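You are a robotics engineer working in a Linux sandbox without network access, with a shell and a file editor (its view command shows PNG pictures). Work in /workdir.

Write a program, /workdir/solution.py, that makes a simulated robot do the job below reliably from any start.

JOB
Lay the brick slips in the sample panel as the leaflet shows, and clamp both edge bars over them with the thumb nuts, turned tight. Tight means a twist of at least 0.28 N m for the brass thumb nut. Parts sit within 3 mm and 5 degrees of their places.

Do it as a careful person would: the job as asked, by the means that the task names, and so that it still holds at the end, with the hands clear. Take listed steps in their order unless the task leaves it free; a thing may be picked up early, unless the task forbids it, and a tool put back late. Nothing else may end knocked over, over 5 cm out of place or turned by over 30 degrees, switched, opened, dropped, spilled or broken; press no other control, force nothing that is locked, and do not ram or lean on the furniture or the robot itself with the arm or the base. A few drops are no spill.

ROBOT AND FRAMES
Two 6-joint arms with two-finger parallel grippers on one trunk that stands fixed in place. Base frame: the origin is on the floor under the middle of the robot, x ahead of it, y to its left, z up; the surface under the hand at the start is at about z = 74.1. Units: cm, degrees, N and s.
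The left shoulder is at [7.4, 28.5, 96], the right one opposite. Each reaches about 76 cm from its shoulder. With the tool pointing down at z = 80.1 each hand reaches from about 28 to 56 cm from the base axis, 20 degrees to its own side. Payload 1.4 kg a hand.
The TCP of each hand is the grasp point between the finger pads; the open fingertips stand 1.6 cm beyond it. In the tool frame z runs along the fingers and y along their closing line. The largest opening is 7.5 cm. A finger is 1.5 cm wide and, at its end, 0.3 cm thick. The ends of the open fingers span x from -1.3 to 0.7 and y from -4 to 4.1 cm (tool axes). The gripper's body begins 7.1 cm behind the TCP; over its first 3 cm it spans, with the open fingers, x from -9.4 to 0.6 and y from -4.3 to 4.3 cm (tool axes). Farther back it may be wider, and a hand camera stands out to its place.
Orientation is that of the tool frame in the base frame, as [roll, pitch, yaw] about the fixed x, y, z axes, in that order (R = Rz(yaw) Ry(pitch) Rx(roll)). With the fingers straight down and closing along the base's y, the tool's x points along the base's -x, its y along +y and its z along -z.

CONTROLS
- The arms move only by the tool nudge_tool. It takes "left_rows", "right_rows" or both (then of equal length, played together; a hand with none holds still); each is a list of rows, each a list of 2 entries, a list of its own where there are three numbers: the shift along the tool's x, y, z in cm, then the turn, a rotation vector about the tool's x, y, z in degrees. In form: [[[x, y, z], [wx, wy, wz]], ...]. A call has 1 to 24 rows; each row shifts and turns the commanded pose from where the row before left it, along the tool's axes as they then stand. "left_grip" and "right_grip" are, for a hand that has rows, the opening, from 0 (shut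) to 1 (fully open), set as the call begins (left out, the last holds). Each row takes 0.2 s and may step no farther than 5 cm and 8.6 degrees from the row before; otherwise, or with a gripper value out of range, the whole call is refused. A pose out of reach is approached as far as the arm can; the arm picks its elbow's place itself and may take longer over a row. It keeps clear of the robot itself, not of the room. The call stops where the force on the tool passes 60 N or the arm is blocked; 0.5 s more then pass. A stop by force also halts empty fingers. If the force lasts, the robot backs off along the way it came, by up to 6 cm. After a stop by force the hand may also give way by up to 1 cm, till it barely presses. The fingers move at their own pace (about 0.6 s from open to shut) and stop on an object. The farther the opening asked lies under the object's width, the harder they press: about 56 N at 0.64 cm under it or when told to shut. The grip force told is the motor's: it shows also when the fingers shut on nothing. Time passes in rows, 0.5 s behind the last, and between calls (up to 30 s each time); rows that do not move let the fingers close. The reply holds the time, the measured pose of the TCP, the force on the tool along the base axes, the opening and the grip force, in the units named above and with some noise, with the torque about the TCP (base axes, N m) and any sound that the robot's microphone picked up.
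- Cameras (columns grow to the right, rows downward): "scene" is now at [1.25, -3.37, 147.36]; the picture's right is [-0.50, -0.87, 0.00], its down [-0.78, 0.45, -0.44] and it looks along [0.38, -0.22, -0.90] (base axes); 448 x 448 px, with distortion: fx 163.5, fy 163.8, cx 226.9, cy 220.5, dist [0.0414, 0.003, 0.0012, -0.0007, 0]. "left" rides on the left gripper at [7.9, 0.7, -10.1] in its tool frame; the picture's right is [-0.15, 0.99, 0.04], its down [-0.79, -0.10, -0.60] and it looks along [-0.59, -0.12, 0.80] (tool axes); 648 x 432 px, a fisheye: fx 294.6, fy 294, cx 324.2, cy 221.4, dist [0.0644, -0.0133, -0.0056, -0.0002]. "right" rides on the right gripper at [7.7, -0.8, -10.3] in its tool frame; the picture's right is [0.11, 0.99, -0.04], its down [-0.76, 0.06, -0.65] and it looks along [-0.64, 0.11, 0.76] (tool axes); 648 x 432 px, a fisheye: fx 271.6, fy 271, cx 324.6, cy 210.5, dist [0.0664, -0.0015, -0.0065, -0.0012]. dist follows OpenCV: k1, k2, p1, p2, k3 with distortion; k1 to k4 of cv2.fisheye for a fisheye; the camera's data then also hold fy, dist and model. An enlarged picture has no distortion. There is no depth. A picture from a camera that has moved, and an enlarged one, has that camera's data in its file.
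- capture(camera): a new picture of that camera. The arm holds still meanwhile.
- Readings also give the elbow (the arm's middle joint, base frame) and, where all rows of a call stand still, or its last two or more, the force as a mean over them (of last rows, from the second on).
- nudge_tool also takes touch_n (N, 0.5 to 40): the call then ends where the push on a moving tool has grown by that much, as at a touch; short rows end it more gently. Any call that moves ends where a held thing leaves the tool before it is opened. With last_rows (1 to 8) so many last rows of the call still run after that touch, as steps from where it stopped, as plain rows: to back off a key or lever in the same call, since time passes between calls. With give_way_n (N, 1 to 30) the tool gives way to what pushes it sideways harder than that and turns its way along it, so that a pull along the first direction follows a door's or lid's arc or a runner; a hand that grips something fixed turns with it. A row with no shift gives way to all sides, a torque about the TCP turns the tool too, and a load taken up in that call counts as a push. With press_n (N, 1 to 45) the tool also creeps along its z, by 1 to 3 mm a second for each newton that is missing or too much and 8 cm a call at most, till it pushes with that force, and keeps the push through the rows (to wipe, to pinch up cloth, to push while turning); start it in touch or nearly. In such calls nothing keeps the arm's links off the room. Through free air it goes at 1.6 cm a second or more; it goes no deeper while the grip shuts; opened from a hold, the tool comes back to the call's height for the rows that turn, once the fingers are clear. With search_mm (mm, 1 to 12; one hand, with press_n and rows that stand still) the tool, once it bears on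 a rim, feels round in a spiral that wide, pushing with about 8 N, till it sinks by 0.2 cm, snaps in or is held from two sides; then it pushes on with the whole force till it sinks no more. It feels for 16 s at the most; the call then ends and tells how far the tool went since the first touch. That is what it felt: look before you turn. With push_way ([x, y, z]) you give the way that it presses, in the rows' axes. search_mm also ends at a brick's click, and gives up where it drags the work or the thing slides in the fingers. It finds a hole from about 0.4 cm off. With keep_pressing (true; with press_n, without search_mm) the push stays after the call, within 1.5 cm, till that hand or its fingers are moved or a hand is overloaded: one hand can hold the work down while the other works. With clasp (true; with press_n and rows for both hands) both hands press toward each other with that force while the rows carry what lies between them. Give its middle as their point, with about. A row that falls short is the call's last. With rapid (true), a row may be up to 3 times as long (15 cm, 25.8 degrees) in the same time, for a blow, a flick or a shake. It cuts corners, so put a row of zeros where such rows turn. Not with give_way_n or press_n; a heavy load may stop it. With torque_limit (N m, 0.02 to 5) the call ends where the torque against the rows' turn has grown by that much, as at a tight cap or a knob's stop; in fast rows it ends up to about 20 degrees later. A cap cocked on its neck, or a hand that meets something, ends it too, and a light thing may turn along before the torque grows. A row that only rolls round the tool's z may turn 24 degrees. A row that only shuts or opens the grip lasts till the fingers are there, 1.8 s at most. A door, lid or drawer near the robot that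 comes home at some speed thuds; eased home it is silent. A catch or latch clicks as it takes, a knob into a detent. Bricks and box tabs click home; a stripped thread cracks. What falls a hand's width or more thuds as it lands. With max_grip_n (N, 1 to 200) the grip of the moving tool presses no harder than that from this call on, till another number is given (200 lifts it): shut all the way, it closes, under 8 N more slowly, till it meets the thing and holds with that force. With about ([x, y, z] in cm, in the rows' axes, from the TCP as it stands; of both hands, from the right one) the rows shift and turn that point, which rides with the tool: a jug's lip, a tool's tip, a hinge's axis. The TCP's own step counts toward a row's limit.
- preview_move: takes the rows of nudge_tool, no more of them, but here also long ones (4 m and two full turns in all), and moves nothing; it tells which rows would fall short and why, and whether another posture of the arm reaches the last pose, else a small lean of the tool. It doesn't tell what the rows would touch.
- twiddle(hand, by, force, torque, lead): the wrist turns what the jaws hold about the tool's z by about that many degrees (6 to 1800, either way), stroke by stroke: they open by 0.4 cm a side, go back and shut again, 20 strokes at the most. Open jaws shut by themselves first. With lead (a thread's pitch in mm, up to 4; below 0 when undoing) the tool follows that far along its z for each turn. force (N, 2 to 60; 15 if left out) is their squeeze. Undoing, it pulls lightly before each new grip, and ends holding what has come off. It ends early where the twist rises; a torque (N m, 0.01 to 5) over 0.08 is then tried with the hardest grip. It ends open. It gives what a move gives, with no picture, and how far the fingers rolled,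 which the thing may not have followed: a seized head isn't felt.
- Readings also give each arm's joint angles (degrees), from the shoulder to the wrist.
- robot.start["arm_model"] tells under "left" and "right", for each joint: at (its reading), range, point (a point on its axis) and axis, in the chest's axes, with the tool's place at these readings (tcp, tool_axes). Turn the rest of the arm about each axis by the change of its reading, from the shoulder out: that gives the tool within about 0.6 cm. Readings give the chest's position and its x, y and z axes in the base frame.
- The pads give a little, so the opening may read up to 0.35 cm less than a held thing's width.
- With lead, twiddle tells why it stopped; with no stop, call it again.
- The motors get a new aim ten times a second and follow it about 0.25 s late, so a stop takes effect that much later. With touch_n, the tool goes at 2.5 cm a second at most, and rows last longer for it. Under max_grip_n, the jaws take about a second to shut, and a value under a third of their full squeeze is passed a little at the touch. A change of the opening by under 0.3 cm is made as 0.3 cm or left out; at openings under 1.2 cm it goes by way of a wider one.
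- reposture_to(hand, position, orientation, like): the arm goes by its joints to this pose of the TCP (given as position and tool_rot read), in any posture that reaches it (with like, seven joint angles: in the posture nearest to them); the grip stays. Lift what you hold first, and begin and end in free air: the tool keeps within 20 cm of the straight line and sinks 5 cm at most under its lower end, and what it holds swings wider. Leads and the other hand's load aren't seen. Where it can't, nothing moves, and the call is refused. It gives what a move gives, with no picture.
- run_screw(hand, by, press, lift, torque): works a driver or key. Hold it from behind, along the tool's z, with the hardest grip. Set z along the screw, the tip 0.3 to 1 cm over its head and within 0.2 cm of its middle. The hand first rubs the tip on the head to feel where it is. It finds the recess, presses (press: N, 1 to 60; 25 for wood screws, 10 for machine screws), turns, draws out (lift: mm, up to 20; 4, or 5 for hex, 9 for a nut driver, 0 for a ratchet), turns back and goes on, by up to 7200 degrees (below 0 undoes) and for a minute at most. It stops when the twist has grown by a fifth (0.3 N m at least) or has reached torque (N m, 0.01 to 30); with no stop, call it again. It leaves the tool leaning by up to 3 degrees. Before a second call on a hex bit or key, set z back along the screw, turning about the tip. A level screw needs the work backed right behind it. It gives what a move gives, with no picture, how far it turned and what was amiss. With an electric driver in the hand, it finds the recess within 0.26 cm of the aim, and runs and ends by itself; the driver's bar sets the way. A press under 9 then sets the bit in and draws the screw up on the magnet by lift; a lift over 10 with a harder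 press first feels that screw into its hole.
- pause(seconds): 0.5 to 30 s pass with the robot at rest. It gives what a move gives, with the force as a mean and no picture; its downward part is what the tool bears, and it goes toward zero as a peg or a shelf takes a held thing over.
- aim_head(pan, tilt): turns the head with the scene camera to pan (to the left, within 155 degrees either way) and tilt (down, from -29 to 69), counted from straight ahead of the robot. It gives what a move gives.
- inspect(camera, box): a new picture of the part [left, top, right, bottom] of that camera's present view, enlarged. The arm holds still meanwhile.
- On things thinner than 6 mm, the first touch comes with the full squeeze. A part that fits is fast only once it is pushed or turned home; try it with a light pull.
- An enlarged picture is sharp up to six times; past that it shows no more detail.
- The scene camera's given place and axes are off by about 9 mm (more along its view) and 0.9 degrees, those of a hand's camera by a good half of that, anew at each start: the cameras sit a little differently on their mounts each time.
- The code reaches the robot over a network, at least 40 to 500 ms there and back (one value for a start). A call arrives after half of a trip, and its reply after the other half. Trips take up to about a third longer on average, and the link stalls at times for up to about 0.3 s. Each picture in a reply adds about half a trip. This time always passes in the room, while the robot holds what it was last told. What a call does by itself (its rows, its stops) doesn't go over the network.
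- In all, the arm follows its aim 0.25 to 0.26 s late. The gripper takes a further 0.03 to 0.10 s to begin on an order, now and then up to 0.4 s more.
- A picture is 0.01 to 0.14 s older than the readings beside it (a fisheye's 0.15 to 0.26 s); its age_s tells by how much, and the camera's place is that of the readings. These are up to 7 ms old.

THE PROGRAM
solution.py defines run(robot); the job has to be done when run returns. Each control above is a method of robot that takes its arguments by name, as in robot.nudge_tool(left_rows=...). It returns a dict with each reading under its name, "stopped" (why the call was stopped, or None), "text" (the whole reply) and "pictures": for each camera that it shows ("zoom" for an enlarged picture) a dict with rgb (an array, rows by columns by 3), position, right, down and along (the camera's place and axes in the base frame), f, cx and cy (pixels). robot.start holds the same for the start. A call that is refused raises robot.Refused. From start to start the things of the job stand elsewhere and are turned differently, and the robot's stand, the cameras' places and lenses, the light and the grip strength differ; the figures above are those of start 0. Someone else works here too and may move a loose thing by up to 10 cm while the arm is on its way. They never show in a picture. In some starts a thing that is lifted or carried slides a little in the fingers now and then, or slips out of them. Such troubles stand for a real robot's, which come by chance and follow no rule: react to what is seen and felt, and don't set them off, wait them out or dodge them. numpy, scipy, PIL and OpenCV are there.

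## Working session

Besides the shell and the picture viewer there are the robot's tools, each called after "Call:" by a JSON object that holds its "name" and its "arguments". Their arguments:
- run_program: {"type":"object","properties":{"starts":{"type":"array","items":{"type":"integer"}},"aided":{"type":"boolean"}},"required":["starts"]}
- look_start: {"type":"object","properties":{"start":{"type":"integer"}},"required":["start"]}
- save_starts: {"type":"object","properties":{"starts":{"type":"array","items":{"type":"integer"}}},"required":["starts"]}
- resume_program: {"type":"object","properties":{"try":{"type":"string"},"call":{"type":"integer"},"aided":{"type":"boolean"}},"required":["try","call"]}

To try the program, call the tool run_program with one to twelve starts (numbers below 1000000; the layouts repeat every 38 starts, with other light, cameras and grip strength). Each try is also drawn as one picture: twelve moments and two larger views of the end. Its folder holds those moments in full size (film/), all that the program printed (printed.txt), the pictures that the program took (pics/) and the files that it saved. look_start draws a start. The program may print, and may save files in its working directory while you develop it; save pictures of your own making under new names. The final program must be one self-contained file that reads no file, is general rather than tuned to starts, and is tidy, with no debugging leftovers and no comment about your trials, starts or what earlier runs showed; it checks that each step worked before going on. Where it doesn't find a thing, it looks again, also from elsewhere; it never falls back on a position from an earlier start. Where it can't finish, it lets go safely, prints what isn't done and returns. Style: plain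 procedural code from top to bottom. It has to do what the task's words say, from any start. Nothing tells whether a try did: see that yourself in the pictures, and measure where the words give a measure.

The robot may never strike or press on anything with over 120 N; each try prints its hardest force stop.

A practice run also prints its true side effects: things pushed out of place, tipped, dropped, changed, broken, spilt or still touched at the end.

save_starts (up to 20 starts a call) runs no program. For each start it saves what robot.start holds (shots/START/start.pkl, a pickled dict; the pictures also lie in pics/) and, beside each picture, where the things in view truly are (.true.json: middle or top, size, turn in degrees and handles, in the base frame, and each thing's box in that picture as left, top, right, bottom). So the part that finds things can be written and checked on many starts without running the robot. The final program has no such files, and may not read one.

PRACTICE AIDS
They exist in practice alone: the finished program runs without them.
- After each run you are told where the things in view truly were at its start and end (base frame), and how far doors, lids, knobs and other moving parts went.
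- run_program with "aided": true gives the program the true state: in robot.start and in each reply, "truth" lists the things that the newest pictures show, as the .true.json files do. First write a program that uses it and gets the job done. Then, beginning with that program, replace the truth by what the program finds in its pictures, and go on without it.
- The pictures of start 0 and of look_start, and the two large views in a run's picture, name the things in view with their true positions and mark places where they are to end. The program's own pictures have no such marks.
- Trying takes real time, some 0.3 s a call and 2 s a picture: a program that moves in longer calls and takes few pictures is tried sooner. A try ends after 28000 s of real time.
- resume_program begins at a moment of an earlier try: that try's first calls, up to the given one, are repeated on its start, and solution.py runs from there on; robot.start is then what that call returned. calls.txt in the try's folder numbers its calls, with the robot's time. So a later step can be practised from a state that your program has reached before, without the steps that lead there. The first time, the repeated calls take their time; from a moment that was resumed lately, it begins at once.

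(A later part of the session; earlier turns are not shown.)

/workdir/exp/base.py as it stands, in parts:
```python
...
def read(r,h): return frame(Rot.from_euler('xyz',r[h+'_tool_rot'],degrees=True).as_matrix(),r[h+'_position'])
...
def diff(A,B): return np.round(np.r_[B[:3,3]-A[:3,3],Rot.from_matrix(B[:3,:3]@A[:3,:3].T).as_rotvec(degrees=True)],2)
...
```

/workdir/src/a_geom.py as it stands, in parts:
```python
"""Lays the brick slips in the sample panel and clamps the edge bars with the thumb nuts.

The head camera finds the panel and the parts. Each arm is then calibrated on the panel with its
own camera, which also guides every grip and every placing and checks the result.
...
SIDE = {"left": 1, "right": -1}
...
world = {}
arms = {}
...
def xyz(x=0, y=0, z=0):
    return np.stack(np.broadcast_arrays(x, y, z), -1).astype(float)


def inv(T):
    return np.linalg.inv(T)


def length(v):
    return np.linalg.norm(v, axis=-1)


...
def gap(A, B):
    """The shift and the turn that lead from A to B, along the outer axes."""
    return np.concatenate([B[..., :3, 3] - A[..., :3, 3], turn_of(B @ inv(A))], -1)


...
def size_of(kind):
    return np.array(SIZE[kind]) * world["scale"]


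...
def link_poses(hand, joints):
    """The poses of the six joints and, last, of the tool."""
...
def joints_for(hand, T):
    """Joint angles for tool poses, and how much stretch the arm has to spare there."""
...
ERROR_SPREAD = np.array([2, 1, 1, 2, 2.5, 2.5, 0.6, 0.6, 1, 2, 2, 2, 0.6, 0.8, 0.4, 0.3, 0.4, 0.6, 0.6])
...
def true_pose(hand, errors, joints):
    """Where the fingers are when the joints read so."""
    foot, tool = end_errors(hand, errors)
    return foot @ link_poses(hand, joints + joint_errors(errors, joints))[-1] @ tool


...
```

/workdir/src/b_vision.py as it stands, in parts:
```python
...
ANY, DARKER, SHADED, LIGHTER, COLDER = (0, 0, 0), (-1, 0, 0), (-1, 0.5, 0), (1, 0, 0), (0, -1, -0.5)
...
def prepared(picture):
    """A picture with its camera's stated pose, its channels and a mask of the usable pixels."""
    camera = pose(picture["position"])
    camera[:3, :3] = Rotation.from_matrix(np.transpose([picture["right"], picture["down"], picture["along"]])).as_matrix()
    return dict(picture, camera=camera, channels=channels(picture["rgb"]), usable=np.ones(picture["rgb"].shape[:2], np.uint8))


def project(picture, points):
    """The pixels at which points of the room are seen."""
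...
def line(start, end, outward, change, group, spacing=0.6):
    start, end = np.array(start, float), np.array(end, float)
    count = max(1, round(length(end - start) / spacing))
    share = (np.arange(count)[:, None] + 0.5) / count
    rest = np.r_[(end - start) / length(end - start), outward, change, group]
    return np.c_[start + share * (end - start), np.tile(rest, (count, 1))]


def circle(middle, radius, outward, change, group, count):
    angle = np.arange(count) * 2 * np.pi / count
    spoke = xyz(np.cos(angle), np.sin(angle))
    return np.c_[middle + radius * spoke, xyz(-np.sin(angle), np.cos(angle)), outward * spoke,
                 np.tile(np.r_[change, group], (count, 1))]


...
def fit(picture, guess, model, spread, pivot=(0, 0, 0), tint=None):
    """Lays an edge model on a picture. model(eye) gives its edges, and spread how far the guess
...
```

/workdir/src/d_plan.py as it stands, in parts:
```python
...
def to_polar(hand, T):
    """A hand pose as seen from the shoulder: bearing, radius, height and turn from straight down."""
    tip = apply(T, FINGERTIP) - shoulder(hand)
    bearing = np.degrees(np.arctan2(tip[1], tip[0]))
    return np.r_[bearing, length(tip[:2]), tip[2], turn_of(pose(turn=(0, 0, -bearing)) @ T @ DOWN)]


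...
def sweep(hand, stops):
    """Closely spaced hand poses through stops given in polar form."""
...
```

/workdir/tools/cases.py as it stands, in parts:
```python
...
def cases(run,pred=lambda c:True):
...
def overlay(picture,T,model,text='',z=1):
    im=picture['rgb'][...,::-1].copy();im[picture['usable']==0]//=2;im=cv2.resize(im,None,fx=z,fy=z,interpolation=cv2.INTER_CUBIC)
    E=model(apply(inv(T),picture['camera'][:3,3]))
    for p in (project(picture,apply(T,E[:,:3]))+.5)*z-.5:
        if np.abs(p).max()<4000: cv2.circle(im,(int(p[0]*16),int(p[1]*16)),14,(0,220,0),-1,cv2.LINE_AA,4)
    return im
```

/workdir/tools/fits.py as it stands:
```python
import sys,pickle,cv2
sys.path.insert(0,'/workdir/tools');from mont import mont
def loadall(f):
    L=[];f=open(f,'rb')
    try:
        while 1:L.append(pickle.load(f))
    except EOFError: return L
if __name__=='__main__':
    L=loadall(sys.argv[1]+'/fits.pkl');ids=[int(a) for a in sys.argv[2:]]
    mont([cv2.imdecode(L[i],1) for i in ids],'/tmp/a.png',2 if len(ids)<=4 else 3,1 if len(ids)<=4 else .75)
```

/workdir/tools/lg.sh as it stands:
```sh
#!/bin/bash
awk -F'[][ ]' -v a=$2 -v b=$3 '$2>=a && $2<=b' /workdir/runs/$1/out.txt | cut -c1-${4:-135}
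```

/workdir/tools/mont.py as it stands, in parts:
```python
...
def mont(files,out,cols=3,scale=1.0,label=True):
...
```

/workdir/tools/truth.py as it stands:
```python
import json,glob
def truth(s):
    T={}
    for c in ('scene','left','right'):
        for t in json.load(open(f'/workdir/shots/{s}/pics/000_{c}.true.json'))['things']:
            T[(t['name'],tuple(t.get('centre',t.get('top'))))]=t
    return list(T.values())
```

```bash
cd /workdir && cat tools/cases.py; tools/lg.sh 033_start2 74 94 120 | grep -v "settle\|move" | sed 's/  */ /g'; tools/lg.sh 033_start2 712 730 120 | grep fit# | sed 's/  */ /g';  tools/lg.sh 033_start7 804 870 120 | grep fit# | sed 's/  */ /g'
```

```text
import sys,glob,cv2,pickle,os;sys.path.insert(0,'/workdir/tools');from fits import loadall;from mont import mont
exec(''.join(open(f).read() for f in sorted(glob.glob('/workdir/src/[a-g]_*.py'))))
np.set_printoptions(suppress=True, precision=2, linewidth=170)
def cases(run,pred=lambda c:True):
    run='/workdir/runs/'+run;ix=run+'/index.pkl'
    if not os.path.exists(ix):
        pickle.dump({cv2.imread(f)[100:300:20,200:400:20,::-1].tobytes():f for f in glob.glob(run+'/pics/*.png') if 'left' in f or 'right' in f},open(ix,'wb'))
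    I=pickle.load(open(ix,'rb'))
    for c in loadall(run+'/cases.pkl'):
        if pred(c) and c['key'] in I:
            rgb=cv2.imread(I[c['key']])[...,::-1].copy()
            c['pic']=dict(c['meta'],rgb=rgb,channels=channels(rgb),usable=cv2.imdecode(c['usable'],0));world.update(scale=c['scale'],seated=c['seated']);yield c
def overlay(picture,T,model,text='',z=1):
    im=picture['rgb'][...,::-1].copy();im[picture['usable']==0]//=2;im=cv2.resize(im,None,fx=z,fy=z,interpolation=cv2.INTER_CUBIC)
    E=model(apply(inv(T),picture['camera'][:3,3]))
    for p in (project(picture,apply(T,E[:,:3]))+.5)*z-.5:
        if np.abs(p).max()<4000: cv2.circle(im,(int(p[0]*16),int(p[1]*16)),14,(0,220,0),-1,cv2.LINE_AA,4)
    return im
[75 t171] travel right 2 [ 1.49 -55.61 97.6 ] [-101. 7. 97. 75. 91. -0.]
[77 t181] travel left 2 [36.68 14.63 81.45] [ 27. 19. 121. 21. 94. 21.]
[78 t181] fit#60 fit_part 0.67 [-0.31 -0.27 0.16 0.01 0.34 0.4 ]
[80 t183] fit#61 fit_part 0.68 [-0.04 -0.08 -0.07 0.02 0.23 0.11]
[84 t190] fit#62 fit_part 0.63 [ 0.01 0.02 -0.02 -0.01 0.01 0. ]
[84 t190] PICKED left yellow slip 9 vs plan [ 0.07 0.02 -0.04 0.05 -0.12 -0.16] open 5.4 5.4388721933385735
[85 t195] travel left 1 [44.78 -5.49 80.34] [ 42. 60. 51. 54. 76. -44.]
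[86 t195] fit#63 fit_part 0.60 [ 0. 0. -0. -0. -0.02 0.01]
[86 t195] fit#64 fit_panel 0.71 [-0.1 0.27 0.03 0.17 -0.03 -0.11]
[89 t198] fit#65 fit_part 0.43 [ 0. 0. -0. -0. -4. 0.01]
[89 t198] fit#66 fit_part 0.47 [ 0. 0.01 -0.05 -0.06 -4.36 0.03]
[89 t198] fit#67 fit_part 0.47 [ 0. 0.01 -0.05 -0.12 -4.38 0.03]
[89 t198] fit#68 fit_panel 0.60 [ 0.03 -0.07 -0.02 -0.03 -0.03 -0.05]
[94 t204] fit#69 fit_part 0.37 [ 0. 0. -0. -0. -0.02 0. ]
[94 t204] fit#70 fit_part 0.41 [ 0.02 0. -0.04 -0.01 -0.5 -0.03]
[94 t204] fit#71 fit_part 0.41 [ 0.02 0. -0.04 -0.01 -0.51 -0.03]
[94 t204] TROUBLE in line_up the yellow slip sits badly in the fingers
[94 t204] TROUBLE in seat_load the yellow slip sits badly in the fingers
[717 t1445] fit#240 fit_part 0.41 [-0.2 0.51 -0.01 -0.03 0.09 0. ]
[727 t1470] fit#241 fit_part 0.36 [-0.18 0.46 -0.01 -0.01 0.06 0. ]
[809 t1219] fit#237 fit_part 0.26 [ 1.74 0.35 -0.01 0.02 -0.04 0. ]
[819 t1242] fit#238 fit_part 0.23 [ 0.76 1.19 0. -0.04 0.04 0. ]
[829 t1264] fit#239 fit_part 0.28 [ 0.99 0.32 0. -0.03 0.02 0. ]
[839 t1287] fit#240 fit_part 0.30 [ 1.33 0.11 -0.01 -0. -0.01 0. ]
[849 t1310] fit#241 fit_part 0.26 [ 1.89 0.39 -0.01 0.04 -0.04 0. ]
[859 t1332] fit#242 fit_part 0.44 [ 0.23 -1.34 -0.02 0.09 -0.01 0. ]
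[861 t1334] fit#243 fit_part 0.44 [-0.07 0.3 -0.07 0.17 -0.05 0. ]
[868 t1342] fit#244 fit_part 0.34 [-0.13 0.07 -0.06 -0.04 -0.03 0. ]
[868 t1342] fit#245 fit_part 0.38 [-0.23 0.07 -0.01 -0.11 0.05 0. ]
[870 t1346] fit#246 fit_part 0.13 [-0. 0. -0. -0. -0.08 0. ]
[870 t1346] fit#247 fit_part 0.36 [-0.69 0.02 -0.01 -0.02 0.04 0. ]
```

```bash
cd /workdir && cat > /tmp/c1.py <<'E'
exec(open('/workdir/tools/cases.py').read())
import gzip
from truth import truth
for s in (7,2,3,8):
    run='033_start%d'%s
    n,w,a=pickle.load(gzip.open('/workdir/runs/%s/states.pkl.gz'%run));world.update(w);arms.update(a)
    C=list(cases(run,lambda c:c['who']=='calibrate'));N=len(C)//3
    k=[t['size'][0]/45.2 for t in truth(s) if t['name']=='sample panel'][0]
    sights=[]
    for c0,c in zip(C[:N],C[2*N:]):
        hand='left' if c['meta']['f']==C[0]['meta']['f'] else 'right'
        j=joints_for(hand,c0['meta']['camera']@inv(arms[hand]['mount']))[0]
        cam=inv(c['T'])@c['meta']['camera'];cam[:3,3]*=k/c['scale']
        sights.append(dict(hand=hand,joints=j,camera=cam))
    for hand in SIDE:
        own=[x for x in sights if x['hand']==hand]
        def f(u): return gap(true_pose(hand,u*ERROR_SPREAD,np.array([x['joints'] for x in own])),world['panel']@np.array([x['camera'] for x in own])@inv(arms[hand]['mount']))
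        u=least_squares(lambda u:np.r_[(f(u)/np.repeat([.08,.15],3)).ravel(),u],np.zeros(19)).x
        print(s,hand,u,'rms',f(u).std(0))
        if s==7 and hand=='left':print(f(u))
E
python3 /tmp/c1.py; python3 tools/fits.py runs/033_start2 63 66 70 240; cp /tmp/a.png /tmp/b.png;  python3 tools/fits.py runs/033_start7 237 242 243 247
```

```text
7 left [ 0.36  2.97  0.52  1.77 -0.01  0.88  1.17 -0.48  1.36  1.13  0.34  1.27 -1.95 -1.18  1.05  1.21  3.54  0.55  0.15] rms [0.29 0.2  0.15 0.16 0.12 0.23]
[[ 0.48 -0.01 -0.24 -0.14 -0.24  0.16]
 [-0.06 -0.07  0.11 -0.07 -0.11  0.31]
 [ 0.1   0.4   0.13  0.27 -0.   -0.04]
 [-0.45  0.05 -0.   -0.22  0.08 -0.46]
 [ 0.22 -0.07  0.1   0.08  0.02 -0.09]
 [ 0.02  0.01 -0.22 -0.04  0.15  0.19]
 [-0.32 -0.31  0.12  0.13  0.    0.01]]
7 right [-0.11 -0.03 -0.27 -1.36  0.33 -0.08  0.61  0.2   0.77 -0.66  0.23 -0.13 -0.24 -0.86 -0.1   0.11  0.28 -0.75 -0.72] rms [0.04 0.06 0.04 0.12 0.08 0.13]
2 left [ 0.28  0.42 -0.49  0.48  0.51 -0.47  0.23  0.16  1.04  0.3   0.03 -0.1   1.81 -0.8   0.28  0.2  -0.44  0.1   0.47] rms [0.05 0.11 0.06 0.16 0.07 0.17]
2 right [-0.01  0.07  0.24  0.58 -0.19 -0.24  0.18  0.51  0.88  0.36 -0.06 -0.25 -0.26 -0.92 -0.12  0.16 -0.06 -0.29 -0.19] rms [0.04 0.03 0.01 0.11 0.1  0.06]
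3 left [ 0.29 -0.16 -0.2   0.63  0.21  0.25  0.46  0.28  1.04  0.37  0.16 -0.35  0.21 -0.92 -0.14  0.05 -0.15 -0.76  0.47] rms [0.03 0.05 0.04 0.12 0.09 0.05]
3 right [-0.33  0.04  0.18  0.6  -0.68 -1.21  0.18  0.55  1.15  0.31  0.1  -0.2  -0.53 -0.95 -0.03  0.06 -0.02 -0.54  0.6 ] rms [0.04 0.03 0.02 0.13 0.09 0.03]
8 left [ 0.18 -0.35 -0.28  0.   -0.    1.73  0.13  0.36  1.33  0.15  0.27 -0.33  1.11 -0.72  0.07  0.04  0.03  0.21  0.58] rms [0.05 0.05 0.04 0.12 0.13 0.13]
8 right [-0.31  0.13 -0.61 -0.87 -0.02  0.77  0.4   0.18  1.2  -0.54  0.12 -0.2  -0.08 -0.78 -0.    0.06 -0.09  0.6   0.18] rms [0.02 0.03 0.03 0.1  0.07 0.08]
```

View /tmp/b.png

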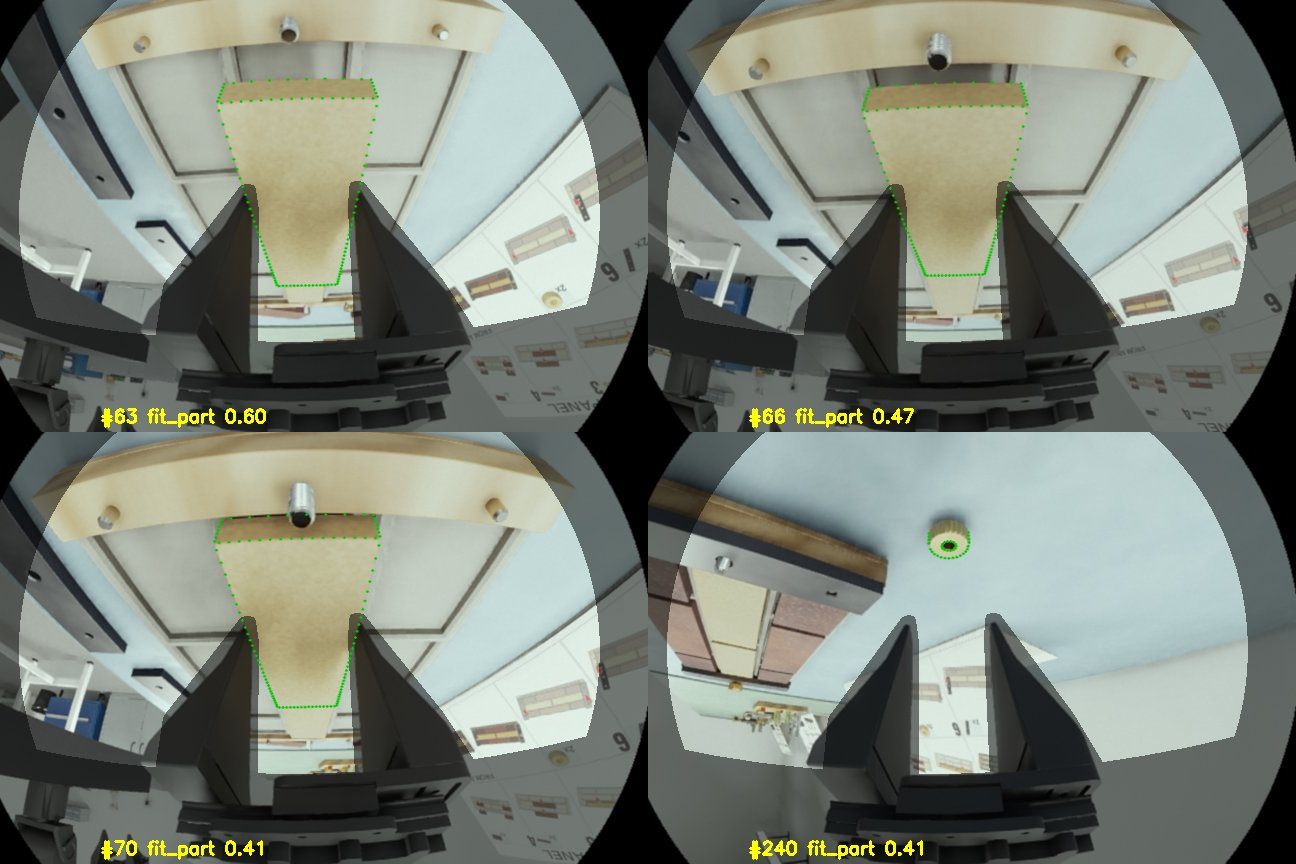

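View /tmp/a.png

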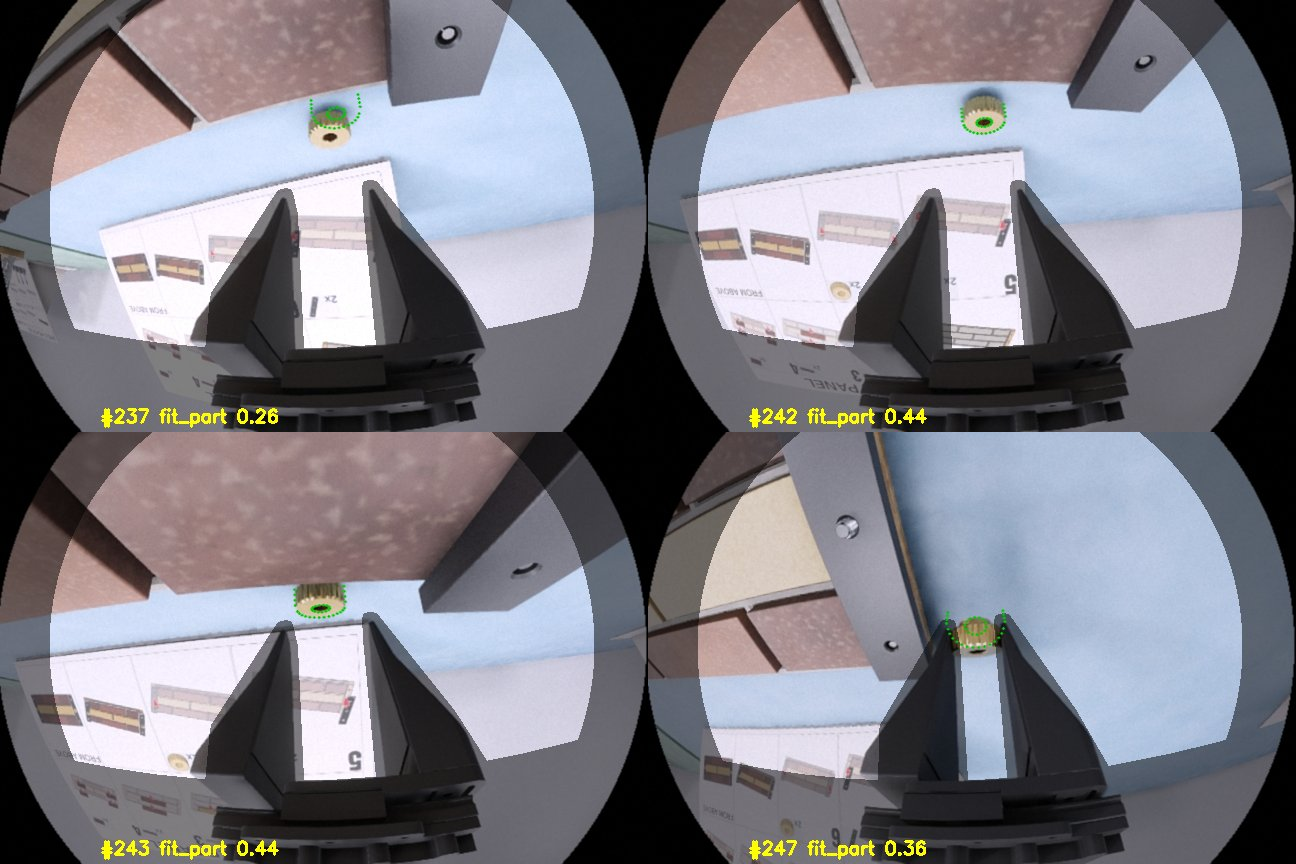

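```bash
cd /workdir && grep -h find_mount runs/0[123]*/out.txt | sed 's/.*find_mount//' | sort | uniq | awk 'NR%2' | head -30; cat > /tmp/c1.py <<'E'
exec(open('/workdir/tools/cases.py').read())
import gzip
from truth import truth
s=7
run='033_start%d'%s
n,w,a=pickle.load(gzip.open('/workdir/runs/%s/states.pkl.gz'%run));world.update(w);arms.update(a)
print(arms['left']['mount'][:3,3],arms['right']['mount'][:3,3])
C=list(cases(run,lambda c:c['who']=='calibrate'));N=len(C)//3
print(C[0]['meta']['f'],C[0]['meta']['dist'])
k=[t['size'][0]/45.2 for t in truth(s) if t['name']=='sample panel'][0]
own=[];hand='left'
for c0,c in zip(C[:7],C[2*N:]):
    j=joints_for(hand,c0['meta']['camera']@inv(arms[hand]['mount']))[0]
    cam=inv(c['T'])@c['meta']['camera'];cam[:3,3]*=k/c['scale']
    own.append(dict(hand=hand,joints=j,camera=cam))
for name,S in (('all',ERROR_SPREAD*5),('tool',ERROR_SPREAD*np.r_[[1]*14,10,10,10,1,1]),('j',ERROR_SPREAD*np.r_[[5]*6,[1]*13])):
    def f(u): return gap(true_pose(hand,u*S,np.array([x['joints'] for x in own])),world['panel']@np.array([x['camera'] for x in own])@inv(arms[hand]['mount']))
    u=least_squares(lambda u:np.r_[(f(u)/np.repeat([.08,.15],3)).ravel(),u],np.zeros(19)).x
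    print(name,u*S,'rms',f(u).std(0))
E
python3 /tmp/c1.py; python3 tools/fits.py runs/033_start7 0 32 34 35
```

```text
 0.77 [ 0.28  0.42 -0.24  0.04 -0.   -0.68]
 0.78 [ 0.3   0.41 -0.24  0.04 -0.01 -0.73]
 0.79 [ 0.3   0.41 -0.23  0.04 -0.01 -0.68]
 0.79 [ 0.32  0.43 -0.24  0.04 -0.   -0.73]
 0.79 [ 0.33  0.45 -0.24  0.04 -0.   -0.74]
 0.79 [ 0.99 -0.29 -0.39  0.02  0.03 -0.18]
 0.82 [ 0.66  0.57 -0.83  0.04 -0.   -0.07]
 0.82 [-0.48  0.22  1.28  0.02 -0.01 -0.16]
 0.82 [-0.49  0.21  1.34  0.02 -0.   -0.13]
 0.82 [-0.49  0.23  1.33  0.02 -0.01 -0.15]
 0.83 [-0.12  0.25  0.58  0.03  0.   -0.36]
 0.83 [-0.41 -0.97  0.42  0.01  0.01 -0.26]
 0.83 [-0.49  0.21  1.3   0.01 -0.01 -0.13]
 0.84 [-0.36 -0.99  0.42  0.01  0.01 -0.2 ]
 0.86 [ 0.26 -0.03 -1.18 -0.01 -0.01  0.11]
 0.87 [-0.32  0.37  0.29 -0.   -0.01  0.09]
 0.89 [ 0.4  -0.9   0.35 -0.   -0.    0.21]
[ 7.98  0.73 -9.43] [ 6.75 -0.33 -9.92]
252.3 [ 0.11  0.01 -0.01 -0.  ]
all [ 1.07 10.03 -1.77  4.91 -0.03  2.58 -0.62 -1.41  5.44  2.21  1.16  2.94 -3.32 -2.83  0.4   0.4   1.65  0.36 -0.35] rms [0.22 0.18 0.13 0.23 0.19 0.2 ]
tool [ 0.79  3.02  0.62  3.24 -0.03  2.28  0.69 -0.16  1.56  2.3   0.71  2.9  -1.14 -0.91  0.43  0.38  1.62  0.33  0.09] rms [0.28 0.22 0.15 0.15 0.12 0.23]
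j [ 0.77  6.71 -2.09  4.56 -0.08  2.27 -0.25 -0.04  1.89  2.09  0.95  2.63 -1.72 -1.51  0.45  0.37  1.39  0.33 -0.04] rms [0.26 0.2  0.14 0.19 0.15 0.22]
```

View /tmp/a.png

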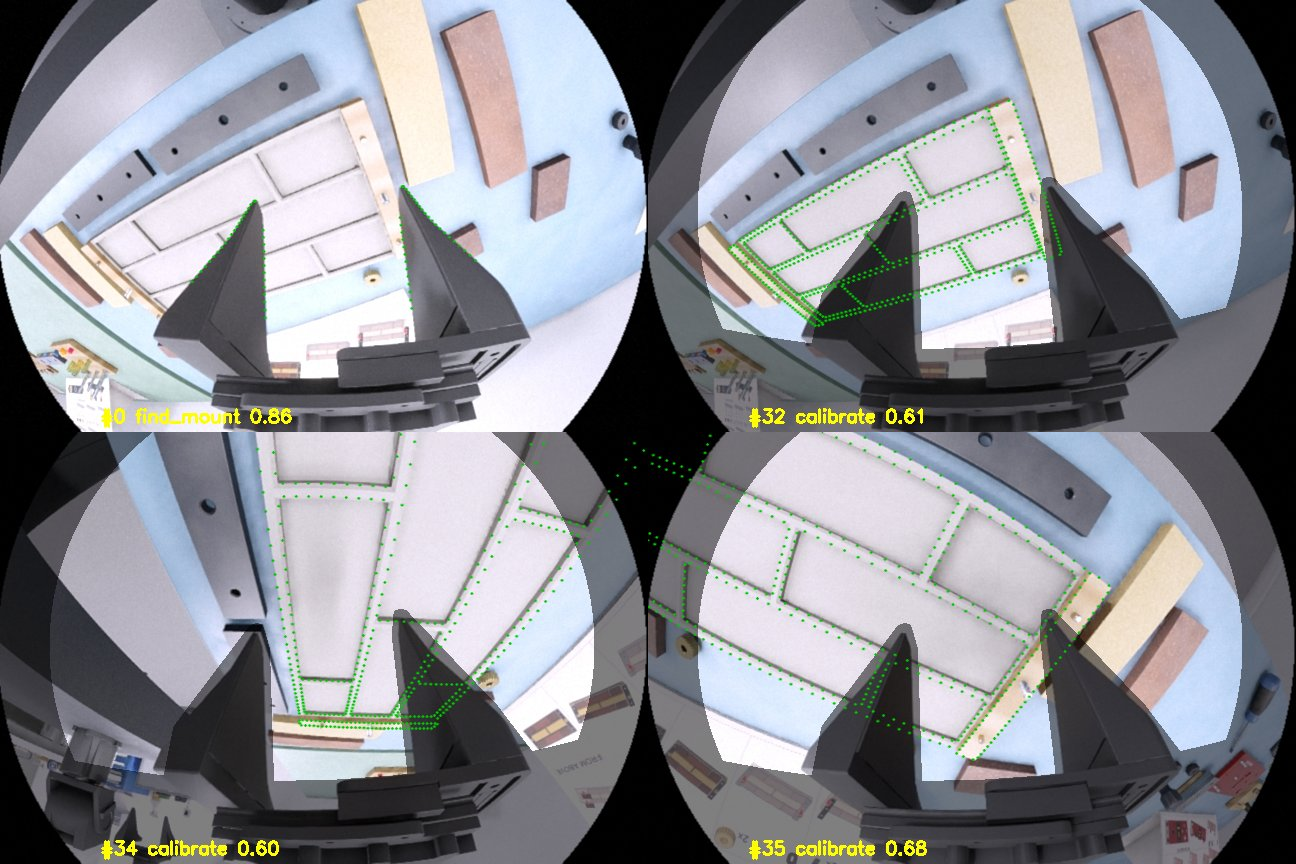

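```bash
cd /workdir && cat > /tmp/c1.py <<'E'
exec(open('/workdir/tools/cases.py').read())
import gzip
from truth import truth
for s in (7,2,3,8):
    run='033_start%d'%s
    n,w,a=pickle.load(gzip.open('/workdir/runs/%s/states.pkl.gz'%run));world.update(w);arms.update(a)
    C=list(cases(run,lambda c:c['who']=='calibrate'));N=len(C)//3
    print(s,[c['meta'].get('age_s') for c in C[:N]])
    k=[t['size'][0]/45.2 for t in truth(s) if t['name']=='sample panel'][0]
    for hand in SIDE:
        own=[]
        for c0,c in zip(C[:N],C[2*N:]):
            if (hand=='left')!=(c['meta']['f']==C[0]['meta']['f']): continue
            j=joints_for(hand,c0['meta']['camera']@inv(arms[hand]['mount']))[0]
            cam=inv(c['T'])@c['meta']['camera'];cam[:3,3]*=k/c['scale']
            own.append(dict(joints=j,camera=cam,stated=prepared(c0['pic'])['camera']))
        J=np.array([x['joints'] for x in own]);P=link_poses(hand,J)[-1]
        if s==7: print((inv(P)@np.array([x['stated'] for x in own]))[:,:3,3].T)
        D=np.diff(J,axis=0,prepend=[[-100,8,98,75,90,0]]);n=np.array([len(sweep(hand,[to_polar(hand,link_poses(hand,j-d)[-1]),to_polar(hand,link_poses(hand,j)[-1])])) for j,d in zip(J,D)]);D/=n[:,None]
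        def f(u): return gap(true_pose(hand,u[:19]*ERROR_SPREAD,J+D*u[19]),world['panel']@np.array([x['camera'] for x in own])@inv(arms[hand]['mount']))
        u=least_squares(lambda u:np.r_[(f(u)/np.repeat([.08,.15],3)).ravel(),u],np.zeros(20)).x
        print(s,hand,u[19],'rms',f(u).std(0))
E
python3 /tmp/c1.py; sed -n 8,26p runs/033_start7/calls.txt | tr '\n' ';'
```

```text
7 [0.177, 0.157, 0.185, 0.174, 0.167, 0.169, 0.161, 0.185, 0.178, 0.172, 0.165, 0.172, 0.166, 0.167, 0.184]
[[  8.29   8.37   8.18   8.39   8.36   8.16   8.28]
 [  0.64   0.84   0.64   0.68   0.66   0.68   0.8 ]
 [-10.6  -10.57 -10.53 -10.52 -10.62 -10.58 -10.51]]
7 left -0.06108282566492394 rms [0.26 0.18 0.14 0.14 0.14 0.21]
[[  7.71   7.87   7.67   7.8    7.69   7.75   7.66   7.81]
 [ -0.57  -0.66  -0.65  -0.59  -0.74  -0.53  -0.72  -0.71]
 [-10.3  -10.31 -10.28 -10.29 -10.32 -10.31 -10.3  -10.28]]
7 right -0.00018991694110795824 rms [0.04 0.06 0.04 0.12 0.08 0.13]
2 [0.198, 0.221, 0.219, 0.19, 0.2, 0.207, 0.196, 0.181, 0.192, 0.207, 0.184, 0.191, 0.203, 0.202, 0.201]
2 left 0.0016673028621863224 rms [0.05 0.11 0.06 0.16 0.07 0.17]
2 right -0.007967431715293167 rms [0.03 0.03 0.01 0.11 0.1  0.07]
3 [0.246, 0.234, 0.233, 0.239, 0.248, 0.235, 0.229, 0.23, 0.182, 0.181, 0.178, 0.201, 0.18, 0.173, 0.187, 0.195]
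3 left -0.004859113281083695 rms [0.03 0.05 0.04 0.11 0.09 0.05]
3 right -0.012301334559425269 rms [0.04 0.03 0.02 0.12 0.08 0.05]
8 [0.223, 0.208, 0.234, 0.221, 0.229, 0.232, 0.221, 0.16, 0.189, 0.167, 0.191, 0.161, 0.172, 0.164, 0.183]
8 left -0.005119949134907058 rms [0.06 0.05 0.04 0.12 0.12 0.13]
8 right -0.006751493657606455 rms [0.02 0.04 0.03 0.09 0.06 0.08]
8 15.9 s inspect;9 21.4 s nudge_tool;10 26.2 s nudge_tool;11 26.3 s capture;12 26.4 s capture;13 29.5 s nudge_tool;14 29.6 s capture;15 31.8 s nudge_tool;16 31.9 s capture;17 37.4 s nudge_tool;18 38.8 s nudge_tool;19 38.8 s capture;20 42.5 s nudge_tool;21 42.5 s capture;22 47.0 s nudge_tool;23 47.1 s capture;24 51.5 s nudge_tool;25 51.6 s capture;26 57.1 s nudge_tool;
```

```bash
cd /workdir && cat > /tmp/c1.py <<'E'
exec(open('/workdir/tools/cases.py').read())
import gzip
from truth import truth
for s,hand in ((7,'left'),(2,'left')):
    run='033_start%d'%s
    n,w,a=pickle.load(gzip.open('/workdir/runs/%s/states.pkl.gz'%run));world.update(w);arms.update(a)
    C=list(cases(run,lambda c:c['who']=='calibrate'));N=len(C)//3
    k=[t['size'][0]/45.2 for t in truth(s) if t['name']=='sample panel'][0]
    own=[]
    for c0,c in zip(C[:N],C[2*N:]):
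        if (hand=='left')!=(c['meta']['f']==C[0]['meta']['f']): continue
        j=joints_for(hand,c0['meta']['camera']@inv(arms[hand]['mount']))[0]
        cam=inv(c['T'])@c['meta']['camera'];cam[:3,3]*=k/c['scale']
        own.append(dict(joints=j,camera=cam,stated=prepared(c0['pic'])['camera']))
    J=np.array([x['joints'] for x in own]);P=link_poses(hand,J)[-1]
    seen=world['panel']@np.array([x['camera'] for x in own])@inv(arms[hand]['mount'])
    print(np.c_[J.round(),gap(P,seen)])
    D=np.sign(np.diff(J,axis=0,prepend=[[-100,8,98,75,90,0]]))
    for name,X in [('gain%d'%i,(J-J.mean(0))*np.eye(6)[i]*.05) for i in range(6)]+[('play%d'%i,D*np.eye(6)[i]) for i in range(6)]:
        def f(u): return gap(true_pose(hand,u[:19]*ERROR_SPREAD,J+X*u[19]),seen)
        r=least_squares(lambda u:np.r_[(f(u)/np.repeat([.08,.15],3)).ravel(),u],np.zeros(20))
        print(name,'%.2f %.0f;'%(r.x[19],r.cost),end=' ')
    print()
E
python3 /tmp/c1.py
```

```text
[[ 45.    42.    59.    80.    90.    25.     0.67   1.98  -0.39   4.     4.43   1.66]
 [ 45.    55.    51.    74.    90.   -30.     0.3    2.2   -0.36   4.36   4.81   1.8 ]
 [ 55.    58.    47.    57.    80.   -29.     0.63   2.68  -1.33   5.83   4.65   1.27]
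 [ 36.    64.    39.    80.    81.    71.    -1.09   1.31  -0.57   3.4    5.52   1.01]
 [ 46.    52.    61.    45.   111.    42.     0.65   2.    -1.51   3.42   4.76   0.99]
 [ 60.    57.    52.    75.    94.   -60.     1.18   2.73  -0.69   5.79   3.11   1.71]
 [ 43.    63.    42.    75.    90.    12.    -0.49   1.9   -0.41   4.2    5.03   1.5 ]]
gain0 -0.86 90; gain1 0.07 115; gain2 -0.78 101; gain3 -0.23 114; gain4 0.02 116; gain5 -0.09 110; play0 -0.30 83; play1 0.11 113; play2 -0.26 110; play3 -0.15 113; play4 -0.09 114; play5 -0.11 114; 
[[ 45.    48.    51.    81.    90.    25.     0.4    0.52  -0.68   2.7   -0.4   -1.91]
 [ 44.    64.    38.    79.    91.   -30.     0.58   0.69  -0.42   2.94  -0.53  -1.45]
 [ 54.    59.    49.    55.    80.   -29.     0.51   0.65  -1.05   3.45  -1.18  -1.25]
 [ 36.    64.    41.    78.    80.    71.     0.18   0.55  -0.7    2.41  -0.45  -1.91]
 [ 46.    59.    50.    49.   111.    42.     0.07   0.42  -0.74   3.65  -0.12  -1.23]
 [ 59.    65.    39.    79.    94.   -61.     0.62   0.48  -0.56   3.02  -1.06  -1.84]
 [ 43.    65.    42.    73.    90.    13.     0.47   0.84  -0.5    3.05  -0.35  -1.47]]
gain0 0.17 21; gain1 -0.20 21; gain2 0.16 22; gain3 -0.25 20; gain4 -0.18 21; gain5 -0.04 21; play0 0.13 15; play1 -0.05 21; play2 0.06 21; play3 -0.08 21; play4 -0.04 22; play5 -0.02 22; 
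```

```bash
cd /workdir && cat > /tmp/c1.py <<'E'
exec(open('/workdir/tools/cases.py').read())
import gzip
from truth import truth
for s in (7,2,3,8):
  for hand in SIDE:
    run='033_start%d'%s
    n,w,a=pickle.load(gzip.open('/workdir/runs/%s/states.pkl.gz'%run));world.update(w);arms.update(a)
    C=list(cases(run,lambda c:c['who']=='calibrate'));N=len(C)//3
    k=[t['size'][0]/45.2 for t in truth(s) if t['name']=='sample panel'][0]
    own=[]
    for c0,c in zip(C[:N],C[2*N:]):
        if (hand=='left')!=(c['meta']['f']==C[0]['meta']['f']): continue
        j=joints_for(hand,c0['meta']['camera']@inv(arms[hand]['mount']))[0]
        cam=inv(c['T'])@c['meta']['camera'];cam[:3,3]*=k/c['scale']
        own.append(dict(joints=j,camera=cam,stated=prepared(c0['pic'])['camera']))
    J=np.array([x['joints'] for x in own]);P=link_poses(hand,J)[-1]
    seen=world['panel']@np.array([x['camera'] for x in own])@inv(arms[hand]['mount'])
    D=np.sign(np.diff(J,axis=0,prepend=[[-100,8,98,75,90,0]]))
    S=ERROR_SPREAD*np.r_[[1.5]*6,[1]*13]
    def f(u): return gap(true_pose(hand,u[:19]*S,J+D*u[19:]*[.5,0,0,0,.2,.2]),seen)
    r=least_squares(lambda u:np.r_[(f(u)/np.repeat([.08,.15],3)).ravel(),u],np.zeros(25))
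    print(s,hand,(r.x[19:]*[.5,0,0,0,.2,.2])[[0,4,5]],'%.0f'%r.cost,f(r.x).std(0))
    if s==7 and hand=='left': print(r.x[:19]*S);print(np.c_[J[:,0],f(r.x)])
E
python3 /tmp/c1.py;  tools/lg.sh 033_start7 8 25 120 | grep  "move" | sed 's/  */ /g'; tools/lg.sh 033_start7 360 412 120 | grep  "fit_panel" | sed 's/  */ /g'
```

```text
7 left [-0.3  -0.06 -0.06] 77 [0.19 0.14 0.14 0.19 0.13 0.29]
[ 0.87  4.09 -1.63  4.59 -0.52  2.31  0.24 -0.49  1.43  2.1   1.05  2.22 -0.26 -0.73  0.41  0.37  1.08  0.3   0.19]
[[44.78  0.3  -0.07 -0.27 -0.23 -0.27 -0.08]
 [44.57  0.09  0.15  0.11 -0.1  -0.08  0.55]
 [54.87 -0.02  0.2   0.14  0.29 -0.02 -0.14]
 [36.09 -0.33  0.1  -0.03 -0.14  0.16 -0.15]
 [45.56  0.13 -0.13  0.06  0.26 -0.02 -0.25]
 [59.58 -0.   -0.03 -0.12 -0.06  0.09 -0.17]
 [42.8  -0.17 -0.21  0.12  0.07  0.08  0.37]]
7 right [ 0.03 -0.06 -0.02] 11 [0.03 0.04 0.04 0.09 0.09 0.13]
2 left [ 0.14 -0.06 -0.04] 14 [0.05 0.05 0.06 0.14 0.08 0.13]
2 right [-0.   -0.04 -0.03] 7 [0.03 0.03 0.01 0.1  0.1  0.06]
3 left [ 0.03 -0.06 -0.04] 8 [0.02 0.04 0.04 0.12 0.06 0.02]
3 right [-0.01 -0.08 -0.03] 7 [0.03 0.03 0.02 0.1  0.08 0.02]
8 left [ 0.1  -0.03 -0.07] 10 [0.04 0.03 0.04 0.12 0.12 0.08]
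8 right [ 0.03 -0.04 -0.05] 6 [0.03 0.03 0.03 0.08 0.06 0.08]
[362 t590] fit#191 fit_panel 0.58 [ 0.53 -0.44 -0.22 -0.23 -0.35 0.01]
[366 t593] fit#193 fit_panel 0.61 [-0.06 -0.26 -0.01 0.08 0.14 0.23]
[368 t594] fit#195 fit_panel 0.62 [-0.05 0.07 0.15 0.05 0.04 -0.22]
[372 t598] fit#199 fit_panel 0.63 [ 0.01 -0.07 0.19 0.07 0.07 -0.15]
[375 t600] fit#201 fit_panel 0.61 [-0. 0.04 -0.25 0.09 0.09 0.16]
[379 t604] fit#203 fit_panel 0.63 [ 0.01 0.07 -0.04 -0.15 -0.06 -0.25]
[381 t605] fit#205 fit_panel 0.62 [-0.09 -0.05 0.17 -0.11 -0.03 -0.04]
[386 t609] fit#207 fit_panel 0.61 [ 0.04 0.08 0.09 0.1 -0.11 0.21]
[392 t615] fit#209 fit_panel 0.68 [ 0.04 -0.06 -0.18 0.13 -0.12 -0.12]
[394 t616] fit#212 fit_panel 0.66 [-0. 0.03 0.23 0.02 0.07 0.07]
[399 t620] fit#216 fit_panel 0.60 [ 0.01 -0.04 -0.18 -0.11 0.18 -0.09]
[403 t624] fit#220 fit_panel 0.61 [-0.06 0.02 0.01 0.03 0.11 0.08]
[409 t629] fit#222 fit_panel 0.72 [ 0.03 -0.29 0.05 0.26 -0.1 0.22]
[412 t633] fit#223 fit_panel 0.58 [ 0.08 0.32 -0.16 -0.31 -0.24 -0.3 ]
```

```bash
cd /workdir && cat > /tmp/c2.py <<'E'
exec(open('/workdir/tools/cases.py').read())
ims=[]
for s in (2,3,7,8):
    L=list(cases('033_start%d'%s,lambda c:c['kind']=='thumb nut'));seen=set()
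    for c in L:
        if c['key'] in seen: continue
        seen.add(c['key'])
        world['scale']=c['scale']
        im=overlay(c['pic'],c['T'],nut_edges,z=3);u,v=(project(c['pic'],c['T'][:3,3]+(0,0,.8))*3).astype(int)
        im=im[max(v-100,0):v+100,max(u-110,0):u+110].copy();cv2.putText(im,'%d#%d %.2f'%(s,c['i'],c['s']),(2,14),0,.5,(0,0,255),1)
        if im.shape[:2]==(200,220): ims.append(im)
print(len(ims));mont(ims[::2][:24],'/tmp/a.png',6,1)
E
python3 /tmp/c2.py
```

```text
63
```

View /tmp/a.png

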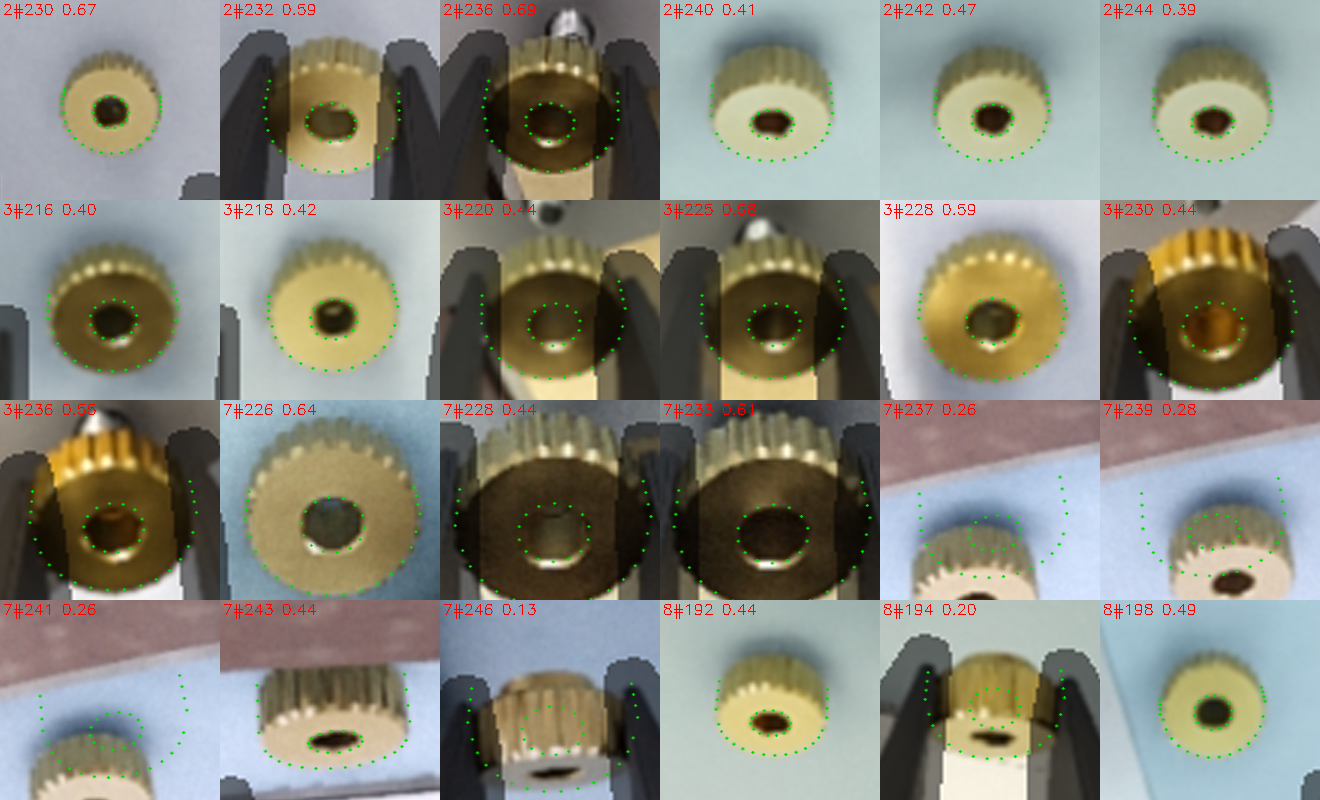

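```bash
cd /workdir && cat > /tmp/c2.py <<'E'
exec(open('/workdir/tools/cases.py').read())
L=[]
for s in (2,3,7,8):
    seen=set()
    for c in cases('033_start%d'%s,lambda c:c['kind']=='thumb nut'):
        if c['key'] in seen or c['s']<.33 or s==7: continue
        seen.add(c['key']);c['held']=c['spread'][0]<.1;L.append(c)
def model(hole,rim,side,foot):
    def nut_edges(eye):
        radius, _, height = size_of("thumb nut") * [0.5, 0.5, 1]
        toward = xyz(*eye[:2]) / length(eye[:2])
        top=circle((0, 0, height), rim * radius, 1, ANY, 0, 28)
        rows = [top[top[:, 6:9] @ toward < 0], circle((0, 0, height), hole * radius, -1, DARKER, 1, 14)]
        if foot is not None:
            low=circle((0, 0, foot*height), side * radius, 1, ANY, 0, 28);rows.append(low[low[:, 6:9] @ toward > 0])
        for way in (-1, 1):
            out = way * np.cross(toward, (0, 0, 1))
            rows.append(line(side*radius * out + (0, 0, 0.3*height), side*radius * out + (0, 0, .9*height), out, ANY, 0, 0.3))
        return np.vstack(rows)
    return nut_edges
for p in [(.35,.94,1,None),(.31,.94,.97,None),(.29,.94,.97,None),(.31,.92,.97,None),(.31,.96,.97,None),(.31,.94,.97,.1),(.31,.94,.97,.2),(.31,.94,.97,.3),(.31,.96,.99,.3),(.31,.94,.95,.2),(.31,.96,.97,.25)]:
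    R=[]
    for c in L:
        world['scale']=c['scale']
        T,s=fit(c['pic'],c['T'],model(*p),(.2,.2,.4,.5,.5,0),(0,0,1.5));R.append((c['held'],s,T[2,3]-c['T'][2,3]))
    R=np.array(R);print(p,*['| s %.2f min %.2f dz %.2f sd %.2f'%(r[:,1].mean(),r[:,1].min(),r[:,2].mean(),r[:,2].std()) for r in (R[R[:,0]==0],R[R[:,0]==1])])
E
python3 /tmp/c2.py
```

```text
(0.35, 0.94, 1, None) | s 0.54 min 0.41 dz -0.17 sd 0.13 | s 0.58 min 0.38 dz -0.07 sd 0.08
(0.31, 0.94, 0.97, None) | s 0.76 min 0.30 dz -0.05 sd 0.13 | s 0.68 min 0.22 dz -0.04 sd 0.19
(0.29, 0.94, 0.97, None) | s 0.80 min 0.30 dz -0.01 sd 0.13 | s 0.64 min 0.14 dz -0.00 sd 0.21
(0.31, 0.92, 0.97, None) | s 0.75 min 0.37 dz 0.03 sd 0.13 | s 0.68 min 0.29 dz -0.01 sd 0.24
(0.31, 0.96, 0.97, None) | s 0.77 min 0.31 dz -0.12 sd 0.14 | s 0.68 min 0.24 dz -0.09 sd 0.20
(0.31, 0.94, 0.97, 0.1) | s 0.58 min 0.22 dz -0.18 sd 0.18 | s 0.47 min 0.22 dz -0.12 sd 0.19
(0.31, 0.94, 0.97, 0.2) | s 0.67 min 0.18 dz -0.30 sd 0.15 | s 0.58 min 0.37 dz -0.25 sd 0.15
(0.31, 0.94, 0.97, 0.3) | s 0.73 min 0.19 dz -0.22 sd 0.17 | s 0.67 min 0.37 dz -0.19 sd 0.11
(0.31, 0.96, 0.99, 0.3) | s 0.73 min 0.17 dz -0.37 sd 0.21 | s 0.66 min 0.39 dz -0.29 sd 0.12
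(0.31, 0.94, 0.95, 0.2) | s 0.68 min 0.21 dz -0.24 sd 0.14 | s 0.62 min 0.40 dz -0.27 sd 0.11
(0.31, 0.96, 0.97, 0.25) | s 0.71 min 0.13 dz -0.34 sd 0.17 | s 0.64 min 0.41 dz -0.30 sd 0.11
```

```bash
cd /workdir && tools/lg.sh 033_start8 229 245 150 | grep -v "settle" | sed 's/  */ /g'; ids=$(tools/lg.sh 033_start8 243 245 | grep -o "fit#[0-9]*" | cut -c5-); python3 tools/fits.py runs/033_start8 $ids
```

```text
[230 t452] move [ 0.71 -0.23 1.83 -0.67 -1.97 -0.15] lead [1.21 0.19 2.4 ] [-8.6, 1.1, -2.1]
[231 t452] fit#138 fit_part 0.43 [-0.03 -0.03 -0.03 -0.1 -0.97 -0.01]
[231 t452] fit#139 fit_part 0.49 [-0.22 -0.05 -0.09 -0.28 -0.86 0.08]
[231 t452] fit#140 fit_part 0.44 [-1.01 0.01 -0.6 -0.69 -8.62 0.21]
[231 t452] PICKED right half slip 12 vs plan [-0.33 -0.05 0.19 0.01 -1.03 0.06] open 5.29 5.35684846805539
[232 t456] travel right 1 [ 41.02 -28.91 80.58] [ 12. 29. 111. 40. 127. 87.]
[233 t456] fit#141 fit_part 0.70 [-0. -0. 0. 0. 1.02 -0. ]
[233 t456] fit#142 fit_panel 0.78 [-0.01 0.08 0.03 0.01 -0.35 -0.09]
[234 t458] move [ 0.38 0.08 0.32 0.79 -0.85 -0.09] lead [0.39 0.1 0.26] [-3.7, -1.4, 0.3]
[235 t460] move [-0.26 -0.17 -0.03 0.01 0.41 -0.2 ] lead [0.13 0.11 0.26] [-0.1, 0.8, -1.7]
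[236 t461] move [-0.05 0.02 -0. -0.12 -0.21 -0.1 ] lead [0.08 0.13 0.25] [4.4, 2.7, -2.8]
[237 t462] move [-0.07 0.02 -0.19 -0.18 0.29 0.45] lead [ 0.05 -0.03 0.05] [-0.5, 0.2, 0.2]
[238 t462] fit#143 fit_part 0.62 [-0. 0. 0. 0. -0.09 -0.01]
[238 t462] fit#144 fit_panel 0.79 [ 0. 0.05 0.01 0.03 -0.03 0.04]
[238 t462] lined 2 [ 0.03 -0.01 0.17 0.29 0.24 -0.49] true [-0.27 0.03 0.36 1. ]
[239 t464] move [-0.04 0.04 0.05 -0.24 0.16 -0.24] lead [0.01 0. 0.11] [-0.2, 0.3, 1.0]
[240 t466] move [ 0.12 0.03 0.08 -0.2 -0.07 0.45] lead [0.14 0.02 0.18] [-3.9, -1.9, 0.1]
[241 t467] move [-0.04 -0. -0.18 0.21 0.04 -0.33] lead [0.1 0.02 0. ] [-2.1, -1.4, 1.1]
[242 t467] fit#145 fit_part 0.42 [-0. 0. 0. 0. 0.07 -0. ]
[242 t467] fit#146 fit_part 0.44 [-0.1 0. -0.01 0.1 0.07 -0.07]
[242 t467] fit#147 fit_part 0.42 [-1.45 -0.22 -0.4 -0.07 1.17 0.17]
[242 t467] fit#148 fit_panel 0.73 [-0.01 0.01 -0.05 0.03 0.03 0.03]
[244 t471] move [ 0.15 0.04 0.29 0.6 -0.24 -0.23] lead [0.18 0.08 0.25] [1.7, -0.3, -2.2]
[245 t471] fit#149 fit_panel 0.79 [ 0. -0.01 0.06 -0.07 -0.1 -0.11]
[245 t471] fit#150 fit_part 0.46 [ 0.19 0.14 0. -0.01 -0.03 0.65]
[245 t471] SEATED right 6 14 [-0.19 -0.14 0. 0.01 0.03 0.65] true [-0.27 0.03 0.46 4. ]
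[245 t471] ADVANCE half slip
```

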